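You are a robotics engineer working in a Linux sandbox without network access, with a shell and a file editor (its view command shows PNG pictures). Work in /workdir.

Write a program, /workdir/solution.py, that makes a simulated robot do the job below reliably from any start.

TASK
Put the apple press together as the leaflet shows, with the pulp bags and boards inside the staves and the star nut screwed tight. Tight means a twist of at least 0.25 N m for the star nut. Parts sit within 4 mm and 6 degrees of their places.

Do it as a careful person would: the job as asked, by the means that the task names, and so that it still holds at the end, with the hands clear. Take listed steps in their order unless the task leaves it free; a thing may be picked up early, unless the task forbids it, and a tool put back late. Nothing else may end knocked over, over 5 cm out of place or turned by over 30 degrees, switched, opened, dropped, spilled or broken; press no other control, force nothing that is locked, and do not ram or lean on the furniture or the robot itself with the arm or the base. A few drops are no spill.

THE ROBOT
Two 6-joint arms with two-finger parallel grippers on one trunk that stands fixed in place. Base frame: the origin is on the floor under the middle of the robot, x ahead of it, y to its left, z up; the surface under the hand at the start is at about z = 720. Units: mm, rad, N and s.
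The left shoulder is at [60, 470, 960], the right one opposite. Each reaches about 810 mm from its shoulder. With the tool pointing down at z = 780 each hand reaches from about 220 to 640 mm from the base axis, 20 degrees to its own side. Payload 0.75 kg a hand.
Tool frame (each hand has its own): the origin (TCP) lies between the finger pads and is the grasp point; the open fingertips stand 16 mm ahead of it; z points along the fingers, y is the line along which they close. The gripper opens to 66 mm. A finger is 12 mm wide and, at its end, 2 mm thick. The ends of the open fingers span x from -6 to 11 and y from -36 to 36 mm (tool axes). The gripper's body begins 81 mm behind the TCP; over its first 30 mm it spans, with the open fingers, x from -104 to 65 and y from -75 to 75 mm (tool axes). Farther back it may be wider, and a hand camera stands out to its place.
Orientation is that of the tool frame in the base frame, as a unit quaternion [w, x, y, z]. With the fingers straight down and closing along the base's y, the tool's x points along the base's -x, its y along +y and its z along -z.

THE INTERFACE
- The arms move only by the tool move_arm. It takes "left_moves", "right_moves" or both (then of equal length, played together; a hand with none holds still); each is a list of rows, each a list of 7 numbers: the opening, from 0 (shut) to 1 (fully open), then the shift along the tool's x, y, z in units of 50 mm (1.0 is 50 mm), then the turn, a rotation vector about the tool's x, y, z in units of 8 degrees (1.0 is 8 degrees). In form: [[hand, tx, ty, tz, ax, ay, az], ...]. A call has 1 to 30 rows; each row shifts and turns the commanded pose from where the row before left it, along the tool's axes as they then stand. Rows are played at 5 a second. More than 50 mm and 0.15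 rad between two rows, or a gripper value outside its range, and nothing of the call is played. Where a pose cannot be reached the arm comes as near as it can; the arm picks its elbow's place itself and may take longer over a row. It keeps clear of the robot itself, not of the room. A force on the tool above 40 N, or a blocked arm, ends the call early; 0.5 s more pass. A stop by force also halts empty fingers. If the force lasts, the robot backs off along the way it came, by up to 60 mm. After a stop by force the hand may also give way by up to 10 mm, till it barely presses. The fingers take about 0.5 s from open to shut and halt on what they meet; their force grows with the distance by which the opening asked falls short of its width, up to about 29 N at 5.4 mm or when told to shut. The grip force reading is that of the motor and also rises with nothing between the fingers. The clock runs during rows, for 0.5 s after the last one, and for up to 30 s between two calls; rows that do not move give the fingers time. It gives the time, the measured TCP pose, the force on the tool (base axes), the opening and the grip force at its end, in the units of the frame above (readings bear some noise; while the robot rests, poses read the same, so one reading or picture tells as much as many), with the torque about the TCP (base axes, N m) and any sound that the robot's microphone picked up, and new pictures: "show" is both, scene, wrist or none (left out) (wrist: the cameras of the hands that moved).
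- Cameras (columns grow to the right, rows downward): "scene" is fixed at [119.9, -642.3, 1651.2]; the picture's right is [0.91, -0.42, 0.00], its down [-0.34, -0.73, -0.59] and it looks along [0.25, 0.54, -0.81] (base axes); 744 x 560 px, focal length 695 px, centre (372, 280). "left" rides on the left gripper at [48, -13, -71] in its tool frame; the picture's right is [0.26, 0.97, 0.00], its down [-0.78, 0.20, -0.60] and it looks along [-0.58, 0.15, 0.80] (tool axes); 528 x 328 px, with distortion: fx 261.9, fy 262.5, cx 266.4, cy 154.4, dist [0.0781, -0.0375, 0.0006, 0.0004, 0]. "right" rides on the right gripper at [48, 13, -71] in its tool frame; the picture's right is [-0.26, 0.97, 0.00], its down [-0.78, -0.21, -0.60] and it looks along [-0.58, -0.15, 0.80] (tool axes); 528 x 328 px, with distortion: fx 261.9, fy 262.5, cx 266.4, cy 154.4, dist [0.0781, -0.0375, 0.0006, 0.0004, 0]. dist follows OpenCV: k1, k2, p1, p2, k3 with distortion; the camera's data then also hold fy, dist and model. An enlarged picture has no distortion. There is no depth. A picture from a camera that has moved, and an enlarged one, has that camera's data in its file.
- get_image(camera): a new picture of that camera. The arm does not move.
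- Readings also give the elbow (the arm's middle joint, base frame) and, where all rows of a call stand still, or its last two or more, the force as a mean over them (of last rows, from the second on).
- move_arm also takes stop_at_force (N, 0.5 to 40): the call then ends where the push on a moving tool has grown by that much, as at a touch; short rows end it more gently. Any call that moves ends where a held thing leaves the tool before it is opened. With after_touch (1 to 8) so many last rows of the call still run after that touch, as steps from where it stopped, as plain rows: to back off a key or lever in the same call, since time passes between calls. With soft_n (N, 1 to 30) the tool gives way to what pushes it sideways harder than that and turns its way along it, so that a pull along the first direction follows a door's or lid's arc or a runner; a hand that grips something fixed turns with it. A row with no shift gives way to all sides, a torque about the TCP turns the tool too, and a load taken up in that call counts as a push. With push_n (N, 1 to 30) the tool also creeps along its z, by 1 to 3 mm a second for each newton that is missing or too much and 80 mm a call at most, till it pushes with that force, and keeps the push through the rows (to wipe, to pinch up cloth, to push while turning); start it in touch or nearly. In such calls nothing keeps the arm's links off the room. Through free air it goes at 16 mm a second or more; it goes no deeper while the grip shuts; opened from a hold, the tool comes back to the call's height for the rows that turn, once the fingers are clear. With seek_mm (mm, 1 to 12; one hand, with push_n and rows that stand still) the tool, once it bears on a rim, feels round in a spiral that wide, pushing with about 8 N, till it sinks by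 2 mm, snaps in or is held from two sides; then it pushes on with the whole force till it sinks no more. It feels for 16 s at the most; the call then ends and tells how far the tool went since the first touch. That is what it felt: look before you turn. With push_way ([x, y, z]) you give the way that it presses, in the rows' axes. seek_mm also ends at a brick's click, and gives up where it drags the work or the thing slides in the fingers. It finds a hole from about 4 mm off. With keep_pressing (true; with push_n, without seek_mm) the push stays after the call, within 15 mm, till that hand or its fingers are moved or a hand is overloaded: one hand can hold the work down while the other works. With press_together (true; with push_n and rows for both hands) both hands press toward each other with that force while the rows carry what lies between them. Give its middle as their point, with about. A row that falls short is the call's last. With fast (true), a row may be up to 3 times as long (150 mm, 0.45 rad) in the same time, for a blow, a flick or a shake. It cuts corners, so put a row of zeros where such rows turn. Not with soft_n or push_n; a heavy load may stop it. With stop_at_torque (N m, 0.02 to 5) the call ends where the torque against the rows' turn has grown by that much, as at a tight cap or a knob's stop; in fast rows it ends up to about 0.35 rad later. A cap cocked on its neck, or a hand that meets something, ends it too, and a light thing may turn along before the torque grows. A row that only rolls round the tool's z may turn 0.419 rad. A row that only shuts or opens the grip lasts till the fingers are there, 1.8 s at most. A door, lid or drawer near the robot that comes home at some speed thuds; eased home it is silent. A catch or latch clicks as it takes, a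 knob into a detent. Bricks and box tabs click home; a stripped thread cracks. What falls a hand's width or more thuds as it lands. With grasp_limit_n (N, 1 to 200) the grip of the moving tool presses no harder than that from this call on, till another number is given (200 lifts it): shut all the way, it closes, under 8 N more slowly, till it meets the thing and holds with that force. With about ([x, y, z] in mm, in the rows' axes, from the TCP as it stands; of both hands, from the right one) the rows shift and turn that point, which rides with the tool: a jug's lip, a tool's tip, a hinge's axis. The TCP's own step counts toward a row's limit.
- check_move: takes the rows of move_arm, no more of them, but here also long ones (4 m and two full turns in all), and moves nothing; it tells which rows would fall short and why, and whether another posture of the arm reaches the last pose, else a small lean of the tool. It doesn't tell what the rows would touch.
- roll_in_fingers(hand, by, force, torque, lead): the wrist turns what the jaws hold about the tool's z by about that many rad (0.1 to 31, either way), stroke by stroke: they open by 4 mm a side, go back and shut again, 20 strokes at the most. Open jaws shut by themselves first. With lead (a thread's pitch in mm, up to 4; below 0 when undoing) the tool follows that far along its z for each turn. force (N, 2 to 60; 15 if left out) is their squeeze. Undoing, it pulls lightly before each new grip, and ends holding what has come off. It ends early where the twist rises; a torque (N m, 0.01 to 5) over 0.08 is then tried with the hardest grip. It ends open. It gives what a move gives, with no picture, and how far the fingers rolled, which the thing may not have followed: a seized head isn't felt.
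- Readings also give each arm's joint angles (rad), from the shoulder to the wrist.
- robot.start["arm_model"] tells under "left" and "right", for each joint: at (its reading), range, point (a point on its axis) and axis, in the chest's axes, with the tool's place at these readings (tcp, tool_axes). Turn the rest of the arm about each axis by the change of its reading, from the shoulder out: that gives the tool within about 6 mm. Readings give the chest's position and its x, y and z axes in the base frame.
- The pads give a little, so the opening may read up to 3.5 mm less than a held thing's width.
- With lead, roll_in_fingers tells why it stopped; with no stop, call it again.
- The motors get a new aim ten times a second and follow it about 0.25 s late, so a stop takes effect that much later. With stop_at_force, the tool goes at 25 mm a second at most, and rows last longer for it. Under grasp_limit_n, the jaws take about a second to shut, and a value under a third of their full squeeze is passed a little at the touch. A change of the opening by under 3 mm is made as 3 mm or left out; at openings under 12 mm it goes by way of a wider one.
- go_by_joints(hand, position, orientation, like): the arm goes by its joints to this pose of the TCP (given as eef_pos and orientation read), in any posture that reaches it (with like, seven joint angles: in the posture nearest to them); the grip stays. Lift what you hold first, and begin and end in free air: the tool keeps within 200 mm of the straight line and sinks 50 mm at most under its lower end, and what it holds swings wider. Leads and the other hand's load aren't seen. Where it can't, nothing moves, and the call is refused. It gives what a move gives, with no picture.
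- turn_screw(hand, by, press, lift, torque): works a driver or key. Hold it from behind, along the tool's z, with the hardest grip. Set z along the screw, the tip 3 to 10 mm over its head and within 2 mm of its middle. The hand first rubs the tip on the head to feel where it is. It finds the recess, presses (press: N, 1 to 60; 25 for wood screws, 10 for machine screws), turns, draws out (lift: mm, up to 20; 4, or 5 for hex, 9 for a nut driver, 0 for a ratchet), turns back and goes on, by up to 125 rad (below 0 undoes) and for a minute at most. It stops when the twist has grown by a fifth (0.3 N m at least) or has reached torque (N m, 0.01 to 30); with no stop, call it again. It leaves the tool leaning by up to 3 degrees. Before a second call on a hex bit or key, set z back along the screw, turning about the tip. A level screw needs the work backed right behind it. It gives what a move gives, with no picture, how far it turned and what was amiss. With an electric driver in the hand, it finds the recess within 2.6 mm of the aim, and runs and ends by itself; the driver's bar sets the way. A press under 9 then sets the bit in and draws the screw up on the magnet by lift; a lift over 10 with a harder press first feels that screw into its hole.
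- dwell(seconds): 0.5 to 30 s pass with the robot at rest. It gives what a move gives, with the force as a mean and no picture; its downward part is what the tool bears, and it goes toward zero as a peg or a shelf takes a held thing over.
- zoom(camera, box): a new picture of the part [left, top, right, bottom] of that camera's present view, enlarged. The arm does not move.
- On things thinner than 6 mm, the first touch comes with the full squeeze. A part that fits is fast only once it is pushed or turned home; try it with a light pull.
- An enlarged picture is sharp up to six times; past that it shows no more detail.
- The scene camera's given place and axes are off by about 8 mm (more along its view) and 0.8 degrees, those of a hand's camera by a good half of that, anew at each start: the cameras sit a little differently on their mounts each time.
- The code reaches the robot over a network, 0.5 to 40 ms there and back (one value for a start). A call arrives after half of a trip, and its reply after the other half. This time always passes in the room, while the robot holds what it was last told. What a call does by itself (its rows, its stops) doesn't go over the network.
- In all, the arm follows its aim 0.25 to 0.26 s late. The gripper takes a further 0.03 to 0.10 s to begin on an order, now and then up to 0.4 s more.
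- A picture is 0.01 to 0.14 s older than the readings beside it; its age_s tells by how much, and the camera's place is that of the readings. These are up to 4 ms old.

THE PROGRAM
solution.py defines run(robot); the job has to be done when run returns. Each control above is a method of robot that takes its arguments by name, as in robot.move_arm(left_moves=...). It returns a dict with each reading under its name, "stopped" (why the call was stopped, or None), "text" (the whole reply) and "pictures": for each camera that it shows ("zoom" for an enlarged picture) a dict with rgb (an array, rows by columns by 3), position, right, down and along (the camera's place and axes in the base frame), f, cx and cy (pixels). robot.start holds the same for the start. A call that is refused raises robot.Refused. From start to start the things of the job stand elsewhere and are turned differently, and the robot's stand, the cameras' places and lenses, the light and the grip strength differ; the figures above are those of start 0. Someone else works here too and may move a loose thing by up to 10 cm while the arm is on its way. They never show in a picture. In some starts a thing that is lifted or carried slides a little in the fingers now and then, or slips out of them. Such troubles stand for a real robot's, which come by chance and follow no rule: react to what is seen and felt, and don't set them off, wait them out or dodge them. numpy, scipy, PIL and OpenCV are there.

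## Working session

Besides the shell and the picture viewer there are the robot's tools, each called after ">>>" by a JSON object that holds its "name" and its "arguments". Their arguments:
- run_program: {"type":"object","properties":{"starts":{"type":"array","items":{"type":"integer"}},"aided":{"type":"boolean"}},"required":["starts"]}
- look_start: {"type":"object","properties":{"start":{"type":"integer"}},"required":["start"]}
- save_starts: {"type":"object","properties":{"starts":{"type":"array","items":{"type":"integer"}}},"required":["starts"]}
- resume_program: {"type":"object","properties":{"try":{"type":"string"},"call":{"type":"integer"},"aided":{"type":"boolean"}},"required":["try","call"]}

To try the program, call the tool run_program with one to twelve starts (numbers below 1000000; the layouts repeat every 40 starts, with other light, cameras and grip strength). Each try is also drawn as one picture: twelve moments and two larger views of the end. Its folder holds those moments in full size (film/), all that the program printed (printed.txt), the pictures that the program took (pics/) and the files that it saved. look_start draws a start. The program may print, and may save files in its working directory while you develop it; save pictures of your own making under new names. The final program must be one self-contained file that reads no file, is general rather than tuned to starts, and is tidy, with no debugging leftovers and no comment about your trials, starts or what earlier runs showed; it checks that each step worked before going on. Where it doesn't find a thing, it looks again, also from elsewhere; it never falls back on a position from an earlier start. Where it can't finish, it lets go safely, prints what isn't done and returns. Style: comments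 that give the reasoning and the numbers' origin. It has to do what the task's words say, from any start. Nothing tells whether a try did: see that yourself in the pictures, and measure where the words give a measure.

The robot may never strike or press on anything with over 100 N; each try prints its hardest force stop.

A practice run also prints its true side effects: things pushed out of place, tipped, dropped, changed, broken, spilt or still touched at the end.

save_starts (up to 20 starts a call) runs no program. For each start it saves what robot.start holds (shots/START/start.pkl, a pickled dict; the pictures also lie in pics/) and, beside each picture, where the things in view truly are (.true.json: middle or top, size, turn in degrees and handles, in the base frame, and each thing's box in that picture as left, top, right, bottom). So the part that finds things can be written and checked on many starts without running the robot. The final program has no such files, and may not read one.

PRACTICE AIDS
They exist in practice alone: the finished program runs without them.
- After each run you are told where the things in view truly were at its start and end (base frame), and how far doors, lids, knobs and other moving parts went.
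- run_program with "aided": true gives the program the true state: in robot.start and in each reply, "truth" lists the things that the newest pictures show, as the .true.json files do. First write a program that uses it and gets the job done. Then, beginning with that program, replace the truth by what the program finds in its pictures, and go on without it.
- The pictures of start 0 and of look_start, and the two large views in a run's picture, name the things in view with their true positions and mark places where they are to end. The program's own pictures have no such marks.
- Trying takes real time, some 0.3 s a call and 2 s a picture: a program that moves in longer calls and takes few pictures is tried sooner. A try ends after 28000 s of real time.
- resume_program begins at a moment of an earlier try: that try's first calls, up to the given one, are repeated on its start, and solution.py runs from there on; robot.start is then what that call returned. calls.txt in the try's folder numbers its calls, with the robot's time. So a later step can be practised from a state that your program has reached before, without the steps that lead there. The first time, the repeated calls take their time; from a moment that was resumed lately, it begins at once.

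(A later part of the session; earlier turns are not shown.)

```bash
cd /workdir && cat runs/029_start0/log.txt | tail -60 && wc -l src/*.py && cat dev/t_n1.py
```

```text
 753   994 readings differ
 755   996 plan nut0 right [ 440.06 -432.46  742.15] -> nut0 [449.29 -39.53 891.9 ] cost 0.07 tilt 16 w 49.00 way [ 0.04 -0.03 40.5 ]
 760     0   fit 1 nut slr like 0.64 score 0.79 col 0.70 n 326 surp 3.6 moved [ 0.43  0.5  -0.1 ] [0.03 0.41 0.49]
 764  1010 bring miss [4.01 0.54 1.81]
 767  1014 take True width 48.90 of 49.00
 772     0   fit 2 nut slr like 0.33 score 0.66 col 0.52 n 353 surp 3.6 moved [-0.97  1.9   1.19] [-0.22  0.62 -0.16]
 772     0   fit 3 nut slr like 0.33 score 0.66 col 0.52 n 353 surp 3.5 moved [-0.79  1.87  1.14] [-0.33  0.21 -0.29]
 772     0   fit 4 nut slr like 0.35 score 0.65 col 0.54 n 354 surp 3.3 moved [-0.88  1.89  1.18] [-0.34  0.4  -0.24]
 776     0   fit 5 nut slr like 0.35 score 0.65 col 0.59 n 350 surp 3.5 moved [ 0.41  0.06 -0.05] [ 0.24 -0.39 -0.  ]
 776     0   fit 6 nut slr like 0.36 score 0.65 col 0.59 n 350 surp 3.4 moved [ 0.51 -0.   -0.06] [ 0.23 -0.53 -0.08]
 776     0   fit 7 nut slr like 0.35 score 0.66 col 0.58 n 351 surp 3.3 moved [ 0.55 -0.   -0.08] [ 0.26 -0.58 -0.11]
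 781  1034 bring miss [0.41 1.01 0.71]
 781  1034 arrive True off [ 1.01 -0.41 13.71] [-0.06 -0.19 -0.03] grasp off 0.8 mm 0.4 deg
 781  1034 CHECKPOINT nut hover
 782  1035 sink 9 off [-0.52 -0.29  8.61] [-0.14  0.11  0.07] F [ 0.6 -0.1  4.4]
 782  1035 sunk 9 off [-0.52 -0.29  8.61] [-0.14  0.11  0.07] F [ 0.6 -0.1  4.4] T [-0.15  0.14  0.02] w 49.10 q [1.05 0.37] []
 783  1035 sink 6 off [-0.25 -0.5   8.69] [-0.2   0.04  0.08] F [ 0.8  1.1 10.9]
 783  1035 sunk 6 off [-0.25 -0.5   8.69] [-0.2   0.04  0.08] F [ 0.8  1.1 10.9] T [-0.34  0.34  0.  ] w 48.90 q [1.05 0.37] []
 784  1036 sink 3 off [ 0.03 -0.61  8.7 ] [-0.41 -0.25  0.06] F [-3.3 -2.4 14.7]
 784  1036 sunk 3 off [ 0.03 -0.61  8.7 ] [-0.41 -0.25  0.06] F [-3.3 -2.4 14.7] T [-0.48  0.27 -0.02] w 48.90 q [1.05 0.37] []
 785  1038 sink 0 off [ 0.36 -1.52  8.44] [-0.98 -0.68  0.2 ] F [-7.5 -6.1 19.6]
 785  1038 sunk 0 off [ 0.36 -1.52  8.44] [-0.98 -0.68  0.2 ] F [-7.5 -6.1 19.6] T [-0.5   0.26 -0.01] w 48.90 q [1.07 0.37] []
 788     0   fit 8 nut slr like 0.40 score 0.66 col 0.53 n 358 surp 5.0 moved [-1.3  -0.77  0.19] [-1.24  1.62 -0.04]
 788     0   fit 9 nut slr like 0.40 score 0.66 col 0.54 n 359 surp 4.4 moved [-1.46 -0.86  0.33] [-1.43  1.92  0.01]
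 788     0   fit 10 nut slr like 0.41 score 0.66 col 0.53 n 360 surp 4.4 moved [-1.39 -0.84  0.27] [-1.44  1.65 -0.07]
 788     0 look off [-0.37  0.39  9.06] [0.7  0.57 0.18] F [-7.5 -6.1 19.6] T [-0.5   0.26 -0.01] w 48.90 q [1.07 0.37] []
 789  1039 turn 15 off [-0.63  0.22  8.81] [  0.22   0.32 -14.23] F [ -9.7 -12.6  13.9] T [-0.11  0.02  0.07] w 48.90 q [1.04 0.67] []
 790  1040 turn 30 off [-0.21  0.14  8.45] [ -0.14   0.16 -29.33] F [-10.  -10.9  15.5] T [-0.2   0.19  0.08] w 48.90 q [0.96 0.96] []
 791  1042 turn 45 off [-0.21  0.72  8.07] [ -0.17   0.24 -44.49] F [ -7.7 -10.3  13.4] T [-0.09  0.18  0.09] w 48.90 q [0.83 1.22] []
 792  1043 turn 60 off [-0.11  0.03  9.14] [ -0.55   0.16 -59.55] F [ -7.6 -10.9  13.1] T [-0.02  0.12  0.07] w 48.90 q [0.64 1.45] []
 793  1044 turn 75 off [-0.06 -0.23  4.68] [ -0.82   0.34 -74.16] F [ 0.9  0.6 10.1] T [-0.41  0.28  0.14] w 49.10 q [0.23 1.63] []
 794  1045 turn 90 off [-3.18  0.94 11.2 ] [ -1.18  -4.35 -90.38] F [ 9.4  8.8 12.9] T [ 0.46 -0.4   0.1 ] w 49.40 q [0.22 1.91] []
 795  1046 turn 105 off [-16.53   6.54  12.47] [  -1.34   -5.17 -105.88] F [ 9.2  6.3 14.8] T [ 0.27 -0.66  0.03] w 49.40 q [0.24 2.17] []
 796  1047 turn 120 off [-27.84  10.92  17.06] [  -0.85   -6.28 -121.03] F [11.8  8.7 24.2] T [-0.02 -0.3   0.  ] w 49.40 q [0.27 2.42] []
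 799     0   fit 11 nut slr like 0.22 score 0.60 col 0.31 n 435 surp 5.0 moved [-0.45  1.91  2.83] [4.88 0.41 0.59]
 799     0   fit 12 nut slr like 0.33 score 0.65 col 0.34 n 423 surp 5.2 moved [-1.2   0.61  1.76] [4.81 0.77 0.36]
 799     0   fit 13 nut slr like 0.26 score 0.62 col 0.35 n 430 surp 4.5 moved [-1.1   1.27  2.07] [5.72 0.62 0.34]
 799     0 look off [-27.7   13.69  18.42] [   4.66   -7.91 -120.75] F [11.8  8.7 24.2] T [-0.02 -0.3   0.  ] w 49.40 q [0.27 2.42] []
 799     0 CHECKPOINT turned
 800  1049 pull off [-28.99  14.64  16.16] [   4.37   -7.48 -121.29] F [12.6  9.4 19.2] T [ 0.04 -0.45 -0.06] w 49.10 q [0.29 2.43] []
 801  1050 pull off [-31.56  15.54  16.09] [   4.04   -6.91 -121.66] F [13.2  9.4 16.5] T [ 0.   -0.52 -0.07] w 49.10 q [0.31 2.44] []
 802  1050 pull off [-32.4   15.39  16.19] [   3.99   -6.74 -121.89] F [ 9.6  5.3 11.2] T [ 0.23 -0.81 -0.02] w 49.10 q [0.29 2.44] []
 805     0   fit 14 nut slr like 0.29 score 0.66 col 0.36 n 423 surp 4.6 moved [0.56 2.16 1.65] [ 2.26 -0.29  0.19]
 805     0   fit 15 nut slr like 0.39 score 0.68 col 0.36 n 403 surp 2.5 moved [0.98 2.91 2.1 ] [ 3.55 -1.03  0.22]
 805     0   fit 16 nut slr like 0.40 score 0.69 col 0.36 n 406 surp 1.9 moved [1.06 2.99 2.14] [ 3.65 -1.12  0.18]
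 805     0 look off [-29.5   14.35  18.59] [   7.19   -9.95 -121.49] F [ 9.6  5.3 11.2] T [ 0.23 -0.81 -0.02] w 49.10 q [0.29 2.44] []
    99 src/p10_geometry.py
   164 src/p15_bodies.py
    73 src/p20_kinematics.py
   121 src/p30_shapes.py
   123 src/p40_belief.py
   293 src/p45_pictures.py
   213 src/p50_arm.py
   156 src/p60_cell.py
    74 src/p65_search.py
   152 src/p70_grasps.py
   330 src/p72_survey.py
   132 src/p74_plans.py
   222 src/p75_hands.py
    58 src/p90_job.py
  2210 total
def spin(c,arm,angle,drop=0.0,rate=0.1,**o):
    "turn the command about the spindle"
    A=c.pan.T; T0=forward(arm.sign,arm.aim); n=math.ceil(abs(angle)/rate); rows=[]
    ax=shift(*(T0@inv(arm.tool)@A)[:2,3])
    for s in np.linspace(0,1,n+1)[1:]: rows+=arm.rows_to(inverse(arm.sign,shift(z=-drop*s)@ax@turn(Z,angle*s)@inv(ax)@T0))
    arm.send(rows,**o); arm.goal=arm.reading
def run(robot):
    r=begin(robot); c=pick(robot,CK)
    try:
        nut=c.loose(NUT)[0]; tr=c.plan(NUT_SEAT,[nut]); arm=tr.arm; c.take(tr)
        while not c.arrive(tr): tr=c.plan(NUT_SEAT,[nut])
        checkpoint(c,'nut hover'); c.tr=tr; G=tr.goal
        def st(tag): log(tag,*rel(nut,G),'F',vec(arm,'wrist_force'),'T',vec(arm,'wrist_torque'),'w',arm.width,'q',arm.q[[2,5]],[l for l in arm.reply['text'].splitlines() if 'sound' in l.lower() or 'hear' in l.lower()])
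        for h in (9,6,3,0): c.sink(arm,G,h); st('sunk %d'%h)
        c.look_in_hand(arm); st('look')
        for k in range(8): spin(c,arm,rad(-15),0.1); st('turn %d'%(15*k+15))
        c.look_in_hand(arm); st('look'); checkpoint(c,'turned')
        for k in range(3): arm.nudge(Z*4); st('pull')
        c.look_in_hand(arm); st('look')
    except Exception: log(traceback.format_exc()); print('FAILED',traceback.format_exc().splitlines()[-1])
```

```bash
cd /workdir && cat src/p10_geometry.py src/p15_bodies.py src/p20_kinematics.py
```

```text
import copy
import math
from functools import cached_property
import numpy as np
import cv2
from scipy import ndimage
from scipy.spatial.transform import Rotation

# ---------------------------------------------------------------- geometry
# A pose is a 4 x 4 matrix, in mm.  Angles are in rad unless a name says deg.

X, Y, Z = np.eye(3)
rad = math.radians


def unit(v):
    return np.asarray(v, float) / np.linalg.norm(v)


def rot(v):
    """Rotation matrix of a rotation vector."""
    x, y, z = (float(c) for c in v)
    a = math.sqrt(x * x + y * y + z * z)
    if a < 1e-12:
        return np.eye(3)
    k = np.array([[0, -z, y], [z, 0, -x], [-y, x, 0]]) / a
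    return np.eye(3) + math.sin(a) * k + (1 - math.cos(a)) * k @ k


def rotvec(R):
    return Rotation.from_matrix(R[:3, :3]).as_rotvec()


def pose(p=(0, 0, 0), R=None):
    T = np.eye(4)
    T[:3, 3] = p
    if R is not None:
        T[:3, :3] = R
    return T


def shift(x=0.0, y=0.0, z=0.0):
    return pose((x, y, z))


def turn(axis, angle):
    return pose(R=rot(axis * angle))


def inv(T):
    return pose(-T[:3, :3].T @ T[:3, 3], T[:3, :3].T)


def apply(T, points):
    return np.asarray(points, float) @ T[:3, :3].T + T[:3, 3]


def nudged(T, d):
    """T shifted by d[:3] and turned by d[3:] about its own origin, in the outer axes."""
    return pose(T[:3, 3] + d[:3], rot(d[3:]) @ T[:3, :3])


def difference(A, B):
    """The six numbers that nudge B onto A."""
    return np.r_[A[:3, 3] - B[:3, 3], rotvec(A[:3, :3] @ B[:3, :3].T)]


def apart(A, B):
    """Distance (mm) and angle (degrees) between two poses."""
    d = difference(A, B)
    return np.linalg.norm(d[:3]), math.degrees(np.linalg.norm(d[3:]))


def heading(T):
    return math.atan2(T[1, 0], T[0, 0])


def lean(T):
    """Degrees between a pose's z axis and the vertical."""
    return math.degrees(math.acos(np.clip(T[2, 2], -1, 1)))


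def wrap(angle, period=2 * math.pi):
    return (angle + period / 2) % period - period / 2


def skew(v):
    return np.array([[0, -v[2], v[1]], [v[2], 0, -v[0]], [-v[1], v[0], 0]])


def adjoint(T):
    """Takes a small motion (shift, turn) in a pose's own axes to the same motion about the outer origin."""
    R = T[:3, :3]
    return np.block([[R, skew(T[:3, 3]) @ R], [np.zeros((3, 3)), R]])


def moved(T, d):
    """T after the small motion d (shift, turn) in its own axes."""
    return T @ pose(d[:3], rot(d[3:6]))


# ------------------------------------------------------------------ bodies

def loft(rings, closed=False):
    """Four-cornered faces between successive rings of points (each counterclockwise, bottom up)."""
    a = np.array(rings, float)
    if not closed:
        first, last = (np.broadcast_to(r.mean(0), r.shape)[None] for r in (a[0], a[-1]))
        a = np.concatenate([first, a, last])
    else:
        a = np.concatenate([a, a[:1]])
    b = np.roll(a, -1, 1)
    return np.stack([a[:-1], b[:-1], b[1:], a[1:]], 2).reshape(-1, 4, 3)


def ring(outline, z):
    outline = np.asarray(outline, float)
    return np.c_[outline, np.full(len(outline), z)]


def circle(r, n=32):
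    a = np.arange(n) * 2 * math.pi / n
    return r * np.c_[np.cos(a), np.sin(a)]


def oblong(x0, x1, y0, y1):
    return np.array([[x1, y0], [x1, y1], [x0, y1], [x0, y0]], float)


def rectangle(dx, dy):
    return oblong(-dx / 2, dx / 2, -dy / 2, dy / 2)


def lathe(profile, n=32, closed=False):
    return loft([ring(circle(r, n), z) for r, z in profile], closed)


def prism(outline, z0, z1):
    return loft([ring(outline, z0), ring(outline, z1)])


def box(x0, x1, y0, y1, z0, z1):
    return prism(oblong(x0, x1, y0, y1), z0, z1)


def face_normals(quads):
    """Unit normals of the faces that have an area, and which those are."""
    normals = np.cross(quads[:, 2] - quads[:, 0], quads[:, 3] - quads[:, 1])
    size = np.linalg.norm(normals, axis=1)
    return normals[size > 1e-6] / size[size > 1e-6, None], size > 1e-6


class Mesh:
    """What a camera sees of a rigid thing: its faces, and points along its edges with the two faces at each.

    Its sharp edges are in truth rounded off with the radius `rounding`.
    """

    def __init__(self, *solids, spacing=3.0, rounding=0.0):
        quads = np.concatenate(solids)
        self.normals, real = face_normals(quads)
        self.quads = quads[real]
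        owner = np.concatenate([np.full(len(s), k) for k, s in enumerate(solids)])[real]
        self.corners = np.unique(self.quads.reshape(-1, 3), axis=0)
        self.middle = (self.corners.min(0) + self.corners.max(0)) / 2
        self.radius = np.linalg.norm(self.corners - self.middle, axis=1).max()
        waiting, samples = {}, []
        for face, quad in enumerate(np.round(self.quads, 4) + 0.0):
            for a, b in zip(quad, np.roll(quad, -1, 0)):
                other = waiting.pop((owner[face], b.tobytes(), a.tobytes()), None)
                length = np.linalg.norm(b - a)
                if other is None:
                    waiting[owner[face], a.tobytes(), b.tobytes()] = face
                elif length > 0.3 and self.normals[face] @ self.normals[other] < 0.9999:
                    n = max(1, round(length / spacing))
                    samples += [[*(a + (b - a) * (k + 0.5) / n), *((b - a) / length), length / n,
                                 *self.normals[face], *self.normals[other]] for k in range(n)]
        s = np.array(samples)
        self.points, self.tangents, self.lengths = s[:, :3], s[:, 3:6], s[:, 6]
        self.side_a, self.side_b = s[:, 7:10], s[:, 10:]
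        # Faces that meet at under 32 degrees stand for a smooth surface: they show only as an outline.
        self.sharp = (self.side_a * self.side_b).sum(1) < 0.85
        both = self.side_a + self.side_b
        self.outward = both / (np.linalg.norm(both, axis=1, keepdims=True) + 1e-9)
        self.rounding = rounding * self.sharp[:, None]
        self.cores = self.points - self.rounding * both / np.maximum((both ** 2).sum(1, keepdims=True) / 2, 0.5)

    def edges_from(self, eye):
        """Indices of the edge points that face an eye, and whether each lies on the outline."""
        a, b = (((eye - self.points) * side).sum(1) > 0 for side in (self.side_a, self.side_b))
        shown = np.flatnonzero((a != b) | (self.sharp & a))
        return shown, (a != b)[shown]

    def rounded(self, index, outer, eye):
        """Where those edge points seem to be: an outline runs where the view grazes the rounding."""
        grazing = np.cross(self.tangents[index], self.points[index] - eye)
        grazing *= (np.sign((grazing * self.outward[index]).sum(1)) / (np.linalg.norm(grazing, axis=1) + 1e-9))[:, None]
        return self.cores[index] + self.rounding[index] * np.where(outer[:, None], grazing, self.outward[index])


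def hidden(points, bodies):
    """Which points (seen from the origin) lie behind a face of one of the (body, pose) pairs."""
    out = np.zeros(len(points), bool)
    rays = points.astype(np.float32)
    lengths = np.linalg.norm(points, axis=1)
    for body, T in bodies:
        middle = apply(T, body.middle)
        along = np.clip(points @ middle / lengths, 0, lengths)
        near = np.flatnonzero((middle @ middle - 2 * along * (points @ middle) / lengths + along ** 2
                               < body.radius ** 2) & ~out)
        if len(near):
            quads, normals = apply(T, body.quads), body.normals @ T[:3, :3].T
            level = (normals * quads[:, 0]).sum(1)
            quads, normals, level = (a[level < 0] for a in (quads, normals, level))
            sides = np.cross(np.roll(quads, -1, 1), quads).astype(np.float32)
            hit = normals.astype(np.float32) @ rays[near].T < (level - 0.15)[:, None]
            for k in range(4):
                hit &= sides[:, k] @ rays[near].T >= 0
            out[near] = hit.any(0)
    return out


def directions(vectors, most):
    """Up to `most` distinct directions among the vectors, the longest first."""
    kept = []
    for v in sorted(vectors, key=lambda v: -v @ v):
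        if v @ v > 1e-6 and len(kept) < most and all(abs(unit(v) @ k) < 0.999 for k in kept):
            kept.append(unit(v))
    return np.array(kept)


class Solid(Mesh):
    """A convex piece of a thing or of the robot, for working out clearances."""

    def __init__(self, quads):
        super().__init__(quads, spacing=1000.0)
        self.axes = directions(self.normals, 30)
        self.edges = directions(self.tangents * self.lengths[:, None], 7)


class Placed:
    """Solids at their poses, with upright boxes round them to pass over the distant ones quickly."""

    def __init__(self, pairs):
        self.pairs = pairs
        self.corners = [apply(T, s.corners) for s, T in pairs]
        self.low = np.array([c.min(0) for c in self.corners]).reshape(-1, 3)
        self.high = np.array([c.max(0) for c in self.corners]).reshape(-1, 3)

    def gap(self, other, enough):
        """The least distance to another set (below 0: overlap), or `enough` if it is more than that."""
        boxes = np.maximum(self.low[:, None] - other.high, other.low - self.high[:, None]).max(2)
        for i, j in zip(*np.nonzero(boxes < enough)):
            (a, A), (b, B) = self.pairs[i], other.pairs[j]
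            # Two convex solids are parted along a face's normal or across two edges, if at all.
            u, v = a.edges @ A[:3, :3].T, b.edges @ B[:3, :3].T
            across = (u[:, None, [1, 2, 0]] * v[:, [2, 0, 1]] - u[:, None, [2, 0, 1]] * v[:, [1, 2, 0]]).reshape(-1, 3)
            across /= np.sqrt((across ** 2).sum(1, keepdims=True)) + 1e-9
            axes = np.concatenate([a.axes @ A[:3, :3].T, b.axes @ B[:3, :3].T, across]).T
            p, q = self.corners[i] @ axes, other.corners[j] @ axes
            parted = np.maximum(p.min(0) - q.max(0), q.min(0) - p.max(0))[(axes ** 2).sum(0) > 0.9].max()
            enough = min(enough, max(parted, boxes[i, j]))
        return enough


# -------------------------------------------------------------- kinematics
# Link lengths and ranges are those of robot.start["arm_model"], turned back to zero angles.
# Joints: waist, shoulder, elbow, forearm roll, wrist pitch, tool roll.  The left arm's three
# roll axes point the other way; `sign` is -1 for it and +1 for the right arm.

LINKS = np.array([[0, 0, 0], [0, 0, 0], [59.55, 0, 300], [0, 0, 200], [0, 0, 100], [0, 0, 104.7]])
TCP_BEYOND_ROLL = 95.0
WRIST_TO_TCP = 199.7
Q_LOW = np.array([-1.9, -1.2, 0.42, -2.6, 0.22, -2.93])     # inside the ranges, and off the stretched
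Q_HIGH = np.array([1.9, 1.17, 2.9, 2.6, 2.1, 2.93])         # elbow and the straight wrist
# (link, kg, centre of mass): typical of this class of arm; only the proportions matter.
MASSES = [(1, 0.79, (21, 0, 226)), (2, 0.32, (0, 0, 106)), (3, 0.41, (0, 0, 51)),
          (4, 0.12, (-10, 0, 47)), (5, 0.84, (-17, 0, 5))]


def shoulder(sign):
    return np.array([60.0, -470.0 * sign, 960.0])


def link_frames(sign, q):
    """Poses of the six links and, last, of the tool, for angles of shape (..., 6)."""
    q = np.asarray(q, float)
    T = pose(shoulder(sign))
    frames = []
    for j in range(6):
        a, b, angle = (0, 1, sign * q[..., j]) if j in (0, 3, 5) else (2, 0, q[..., j])
        step = np.tile(pose(LINKS[j]), q.shape[:-1] + (1, 1))
        step[..., a, a] = step[..., b, b] = np.cos(angle)
        step[..., b, a] = np.sin(angle)
        step[..., a, b] = -np.sin(angle)
        T = T @ step
        frames.append(T)
    return frames + [T @ shift(z=TCP_BEYOND_ROLL)]


def forward(sign, q):
    return link_frames(sign, q)[-1]


def joint_twists(sign, q):
    """6 x 6: the tool's twist about the base origin (shift, turn) for a unit turn of each joint."""
    frames = link_frames(sign, q)
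    axes = [sign * F[:3, 2] if j in (0, 3, 5) else F[:3, 1] for j, F in enumerate(frames[:6])]
    return np.array([np.r_[skew(F[:3, 3]) @ a, a] for F, a in zip(frames, axes)]).T


def weight_torques(sign, q):
    """Torque (N m) of the arm's own weight about each joint."""
    frames, twists = link_frames(sign, q), joint_twists(sign, q)
    torques = np.zeros(6)
    for link, kg, centre in MASSES:
        x, y, _ = apply(frames[link], centre)
        torques[:link + 1] -= 9.81e-3 * kg * (twists[2] + y * twists[3] - x * twists[4])[:link + 1]
    return torques


def inverse(sign, T):
    """Joint angles (elbow up, wrist bent down) for tool poses of shape (..., 4, 4)."""
    w = T[..., :3, 3] - WRIST_TO_TCP * T[..., :3, 2] - shoulder(sign)
    upper, crank = math.hypot(59.55, 300), math.atan2(59.55, 300)
    bend = np.arccos(np.clip(((w ** 2).sum(-1) - upper ** 2 - 300 ** 2) / (600 * upper), -1, 1))
    q = np.zeros(w.shape[:-1] + (6,))
    q[..., 0] = sign * np.arctan2(w[..., 1], w[..., 0])
    q[..., 1] = (np.arctan2(np.hypot(w[..., 0], w[..., 1]), w[..., 2]) - crank
                 - np.arctan2(300 * np.sin(bend), upper + 300 * np.cos(bend)))
    q[..., 2] = bend + crank
    M = np.swapaxes(link_frames(sign, q)[2][..., :3, :3], -1, -2) @ T[..., :3, :3]
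    q[..., 3] = sign * np.arctan2(M[..., 1, 2], M[..., 0, 2])
    q[..., 4] = np.arccos(np.clip(M[..., 2, 2], -1, 1))
    q[..., 5] = sign * np.arctan2(M[..., 2, 1], -M[..., 2, 0])
    return q
```

```bash
cd /workdir && cat src/p30_shapes.py src/p40_belief.py
```

```text
# ------------------------------------------------------------------ shapes
# Sizes are those of the parts themselves, measured in calibrated close-up pictures.  A part's origin
# is the middle of its underside as it stands in the finished press (the pan's: on the table).

TABLE = 720.0           # table top, from the robot's description
BOARD_TOP = 729.0       # the parts are laid out on and beside two 9 mm work boards
FLOOR = 30.0            # the pan's floor, over the table
POCKET_RADIUS = 61.0    # twelve pockets, every 30 degrees from the rib
POCKET_TOP = 48.5
SPINDLE_TOP = 180.0
STAVE_LENGTH = 120.0


class Kind:
    """A sort of thing: its look (mesh, colour), the convex solids that it fills, and the ways it can lie.

    Each of `rests` is (turn about x, turn about z before that, turn after which it looks the same), in degrees.
    """

    def __init__(self, name, colour, rests, faces, solids=None, spacing=3.0, rounding=0.0):
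        self.name, self.colour = name, colour
        self.mesh = Mesh(*faces, spacing=spacing, rounding=rounding)
        self.solids = [Solid(s) for s in (faces if solids is None else solids)]
        self.rests = []
        for over, round_z, period in rests:
            T = turn(X, rad(over)) @ turn(Z, rad(round_z))
            x, y, _ = apply(T, self.mesh.middle)
            self.rests.append((shift(-x, -y, -apply(T, self.mesh.corners)[:, 2].min()) @ T, rad(period)))


def half_round(r, flat, n):
    a = np.linspace(math.asin(flat / r), math.pi - math.asin(flat / r), n)
    return r * np.c_[np.cos(a), np.sin(a)]


def bored_disc(r, height):
    return lathe([(r, 0), (r, height), (8.7, height), (6.7, height - 2), (6.7, 0)], 32, closed=True)


def fence(inner, outer, z0, z1):
    return loft([ring(outer, z0), ring(outer, z1), ring(inner, z1), ring(inner, z0)], closed=True)


def pan_kind():
    """Its rib lies along x and its spout points along -y; what is drawn of it looks the same every 30 degrees."""
    pocket = fence(rectangle(10.5, 22.5), rectangle(17.5, 29.6), FLOOR, POCKET_TOP)
    faces = [lathe([(87, 24), (91.2, 45.8), (90.7, 45.8), (84.5, FLOOR)], 48),
             lathe([(6, FLOOR), (6, SPINDLE_TOP - 1), (5, SPINDLE_TOP)], 16)]
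    faces += [apply(turn(Z, rad(30 * k)) @ shift(POCKET_RADIUS), pocket) for k in range(12)]
    solids = [lathe([(94, 0), (94, POCKET_TOP)], 16), lathe([(6.2, FLOOR), (6.2, SPINDLE_TOP)], 12),
              box(-8, 8, -116, -90, 0, 40)]
    return Kind("pan", "red", [(0, 0, 30)], faces, solids)


LUGS = [box(x - 3.5, x + 3.5, -12.5, 12.5, 20, 45) for x in (66, -66)]


def hoop_kind():
    """A skirt that goes round the staves, a rim that lies on them, and two lugs on its x axis."""
    band = lathe([(72.5, 0), (72.5, 20), (55, 20), (55, 17), (69, 17), (69, 0)], 48, closed=True)
    sectors = [apply(turn(Z, rad(30 * k)), prism([[73, -19.5], [73, 19.5], [54, 14.5], [54, -14.5]], 0, 20))
               for k in range(12)]
    return Kind("hoop", "red", [(0, 0, 180)], [band] + LUGS, sectors + LUGS)


def nut_kind():
    a = np.arange(36) * rad(10)
    star = ((24.5 + 3.7 * np.cos(6 * a)) * np.array([np.cos(a), np.sin(a)])).T
    hub = lathe([(14, 0), (14, 14)], 16)
    return Kind("nut", "black", [(0, 0, 60), (180, 0, 60), (90, 0, 360), (53, 0, 360)],
                [prism(star, 14, 28), hub], [prism(star[::6], 14, 28), hub], spacing=2.0)


PAN, HOOP, NUT = pan_kind(), hoop_kind(), nut_kind()
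STAVE = Kind("stave", "oak", [(90, 90, 180), (90, 0, 180)], [box(-5, 5, -11, 11, 0, STAVE_LENGTH)], spacing=2.5, rounding=1.5)
BAG = Kind("bag", "cream", [(0, 0, 360), (90, 0, 180)], [prism(half_round(50, 9, 21), 0, 85)],
           [prism(half_round(50, 9, 11), 0, 85)], rounding=4.0)
BOARD = Kind("board", "oak", [(0, 0, 360)], [prism(half_round(52, 8, 21), 0, 16)],
             [prism(half_round(52, 8, 11), 0, 16)], rounding=1.2)
BLOCK = Kind("block", "walnut", [(0, 0, 1), (90, 0, 180)], [bored_disc(28, 28.5)], [prism(circle(28, 16), 0, 28.5)])
WASHER = Kind("washer", "grey", [(0, 0, 1)], [bored_disc(21, 12)], [prism(circle(21, 16), 0, 12)])

# The staves wait in two rows of six sockets.
SOCKETS = [shift(x, y) for x in (-31, 31) for y in range(-110, 111, 44)]
RACK = Kind("rack", "oak", [(0, 0, 180)], [apply(T, STAVE.mesh.quads) for T in SOCKETS], spacing=5.0, rounding=1.5)
TRAY = Kind("rack's board", "beech", [], [apply(T, fence(rectangle(13, 26), rectangle(19, 32), 0, 10)) for T in SOCKETS],
            [box(-60, 250, -135, 135, TABLE - BOARD_TOP, 0), box(-41, -21, -127, 127, 0, 11),
             box(21, 41, -127, 127, 0, 11)], spacing=6.0)
MAT = Kind("work board", "beech", [(0, 0, 90)], [prism(rectangle(270, 270), 0, BOARD_TOP - TABLE)], spacing=6.0)
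# An A3 card that leans back by 30 degrees on a foot.
LEAFLET = Kind("leaflet", "white", [(0, 0, 360)],
               [loft([ring(oblong(x - 2, x + 2, -211, 211), z) for x, z in ((0, 0), (147, 257))])],
               [loft([ring(oblong(-4, 195, -214, 214), 0), ring(oblong(143, 153, -214, 214), 260)])], spacing=10.0)


def finger(side):
    sections = [(-75, -21, 21, 6, 27), (-43, -27, 27, 5, 27), (16, -2, 8, 0, 1.5)]     # z, x from, to, y from, to
    return Solid(loft([ring(oblong(x0, x1, *sorted((side * y0, side * y1))), z) for z, x0, x1, y0, y1 in sections]))


FULL_OPENING = 66.0
FINGERS = [finger(1), finger(-1)]
# In the tool's axes: the fingers' rail, the gripper's body, and the housings on either side of it.
PALM = [Solid(b) for b in (box(-20, 20, -75, 75, -100, -73), box(-40, 30, -38, 38, -175, -90),
                           box(-118, -30, -24, 24, -140, -92))]
CAMERA_HOUSING = Solid(box(20, 63, -27, 27, -100, -72))
# In the axes of the links: turret, upper arm, the two halves of the forearm, wrist.
LIMBS = [Solid(b) for b in (box(-50, 50, -62, 62, -127, 35), box(-30, 75, -52, 52, 0, 325),
                            box(-30, 30, -50, 50, -20, 200), box(-30, 30, -38, 38, 0, 115),
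                            box(-25, 25, -36, 36, -20, 50))]


def hand_solids(T, opening):
    fingers = [(f, T @ shift(y=side * opening / 2)) for f, side in zip(FINGERS, (1, -1))]
    return fingers + [(s, T) for s in PALM + [CAMERA_HOUSING]]


def arm_solids(frames, opening):
    return hand_solids(frames[-1], opening) + list(zip(LIMBS[1:], frames[1:]))


# ------------------------------------------------------------------ belief
# The arms and cameras are some millimetres and degrees from where they read, anew at each start, while a
# stave has under a millimetre of play in its pocket.  So one Kalman filter holds the errors of both arms,
# all three cameras and every thing, and each picture of anything known corrects them all.

class Belief:
    """Covariance of all errors.  Each owner keeps its own values and takes corrections by correct()."""

    def __init__(self):
        self.P = np.zeros((0, 0))
        self.owners = []

    def join(self, owner, spread):
        n = len(self.P)
        self.P = np.pad(self.P, (0, len(spread)))
        self.owners.append(owner)
        block = slice(n, n + len(spread))
        self.restart(block, np.diag(np.square(spread)))
        return block

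    def restart(self, block, covariance):
        self.P[block, :] = self.P[:, block] = 0
        self.P[block, block] = covariance

    def fade(self, block, keep, spread):
        """Keep so much of what is known of these errors; the rest is drawn anew."""
        self.P[block, :] *= keep[:, None]
        self.P[:, block] *= keep
        self.P[block, block] += np.diag(np.square(spread) * (1 - keep ** 2))

    def learn(self, A, noise, H, b):
        """Take in evidence (information H, gradient b) on the quantities A @ errors + noise."""
        PA = self.P @ A.T
        gain = PA @ np.linalg.inv(np.eye(len(b)) + H @ (A @ PA + noise))
        self.P -= gain @ H @ PA.T
        self.P = (self.P + self.P.T) / 2
        correction = gain @ b
        for owner in self.owners:
            owner.correct(correction[owner.block])


def spread(mm, deg):
    """Six standard deviations, from one or three each for shift and turn."""
    return np.r_[np.broadcast_to(mm, 3), np.radians(np.broadcast_to(deg, 3))]


class Thing:
    """A thing in the room, or in a hand (then `local` is its pose in that hand's axes)."""

    def __init__(self, belief, kind, T, doubt):
        self.belief, self.kind, self.local, self.holder = belief, kind, T, None
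        self.block = belief.join(self, doubt)
        self.seat = None

    @property
    def T(self):
        return self.local if self.holder is None else self.holder.tool @ self.local

    def correct(self, d):
        self.local = moved(self.local, d)

    def put(self, T, doubt, holder=None):
        """Believe it anew at T, give or take `doubt` (six deviations in its own axes, about its middle)."""
        self.holder = holder
        self.local = T if holder is None else inv(holder.tool) @ T
        self.belief.restart(self.block, 0)
        self.loosen(doubt, shift(*self.kind.mesh.middle))

    def relabel(self, S):
        """Move its axes by S, as between two poses in which it looks the same."""
        A, P = adjoint(inv(S)), self.belief.P
        self.local = self.local @ S
        P[self.block] = A @ P[self.block]
        P[:, self.block] = P[:, self.block] @ A.T

    def loosen(self, doubt, about):
        """Allow that it has moved by `doubt` in the frame `about` (given in the thing's axes)."""
        A = adjoint(about)
        self.belief.P[self.block, self.block] += A @ np.diag(np.square(doubt)) @ A.T

    def twist(self):
        """How its motion about the base origin depends on the errors."""
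        A = np.zeros((6, len(self.belief.P))) if self.holder is None else self.holder.twist()
        A[:, self.block] = adjoint(self.T)
        return A

    def solids(self, T=None):
        T = self.T if T is None else T
        return [(s, T) for s in self.kind.solids]


def camera_pose(picture):
    u, _, v = np.linalg.svd(np.array([picture["right"], picture["down"], picture["along"]], float).T)
    return pose(picture["position"], u @ v)


class Camera:
    """The scene camera, or that of an arm (then `mount` is its pose in the tool's axes)."""

    def __init__(self, belief, name, picture, arm=None):
        self.belief, self.name, self.arm = belief, name, arm
        self.mount = camera_pose(picture) if arm is None else inv(arm.tool) @ camera_pose(picture)
        self.f, self.centre = picture["f"], np.array([picture["cx"], picture["cy"]], float)
        self.size = np.array(picture["rgb"].shape[1::-1])
        self.scale, self.cast = 0.0, None
        # The mounts' errors as the robot's description gives them, and a little on the focal length.
        self.doubt = np.r_[spread((8, 8, 14), 0.9) if arm is None else spread((3.5, 3.5, 7), 0.4), 0.003]
        self.block = belief.join(self, self.doubt)

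    @property
    def T(self):
        return self.mount if self.arm is None else self.arm.tool @ self.mount

    def correct(self, d):
        self.mount = moved(self.mount, d)
        self.scale += d[6]

    def twist(self):
        A = np.zeros((6, len(self.belief.P))) if self.arm is None else self.arm.twist()
        A[:, self.block.start:self.block.stop - 1] = adjoint(self.T)
        return A
```

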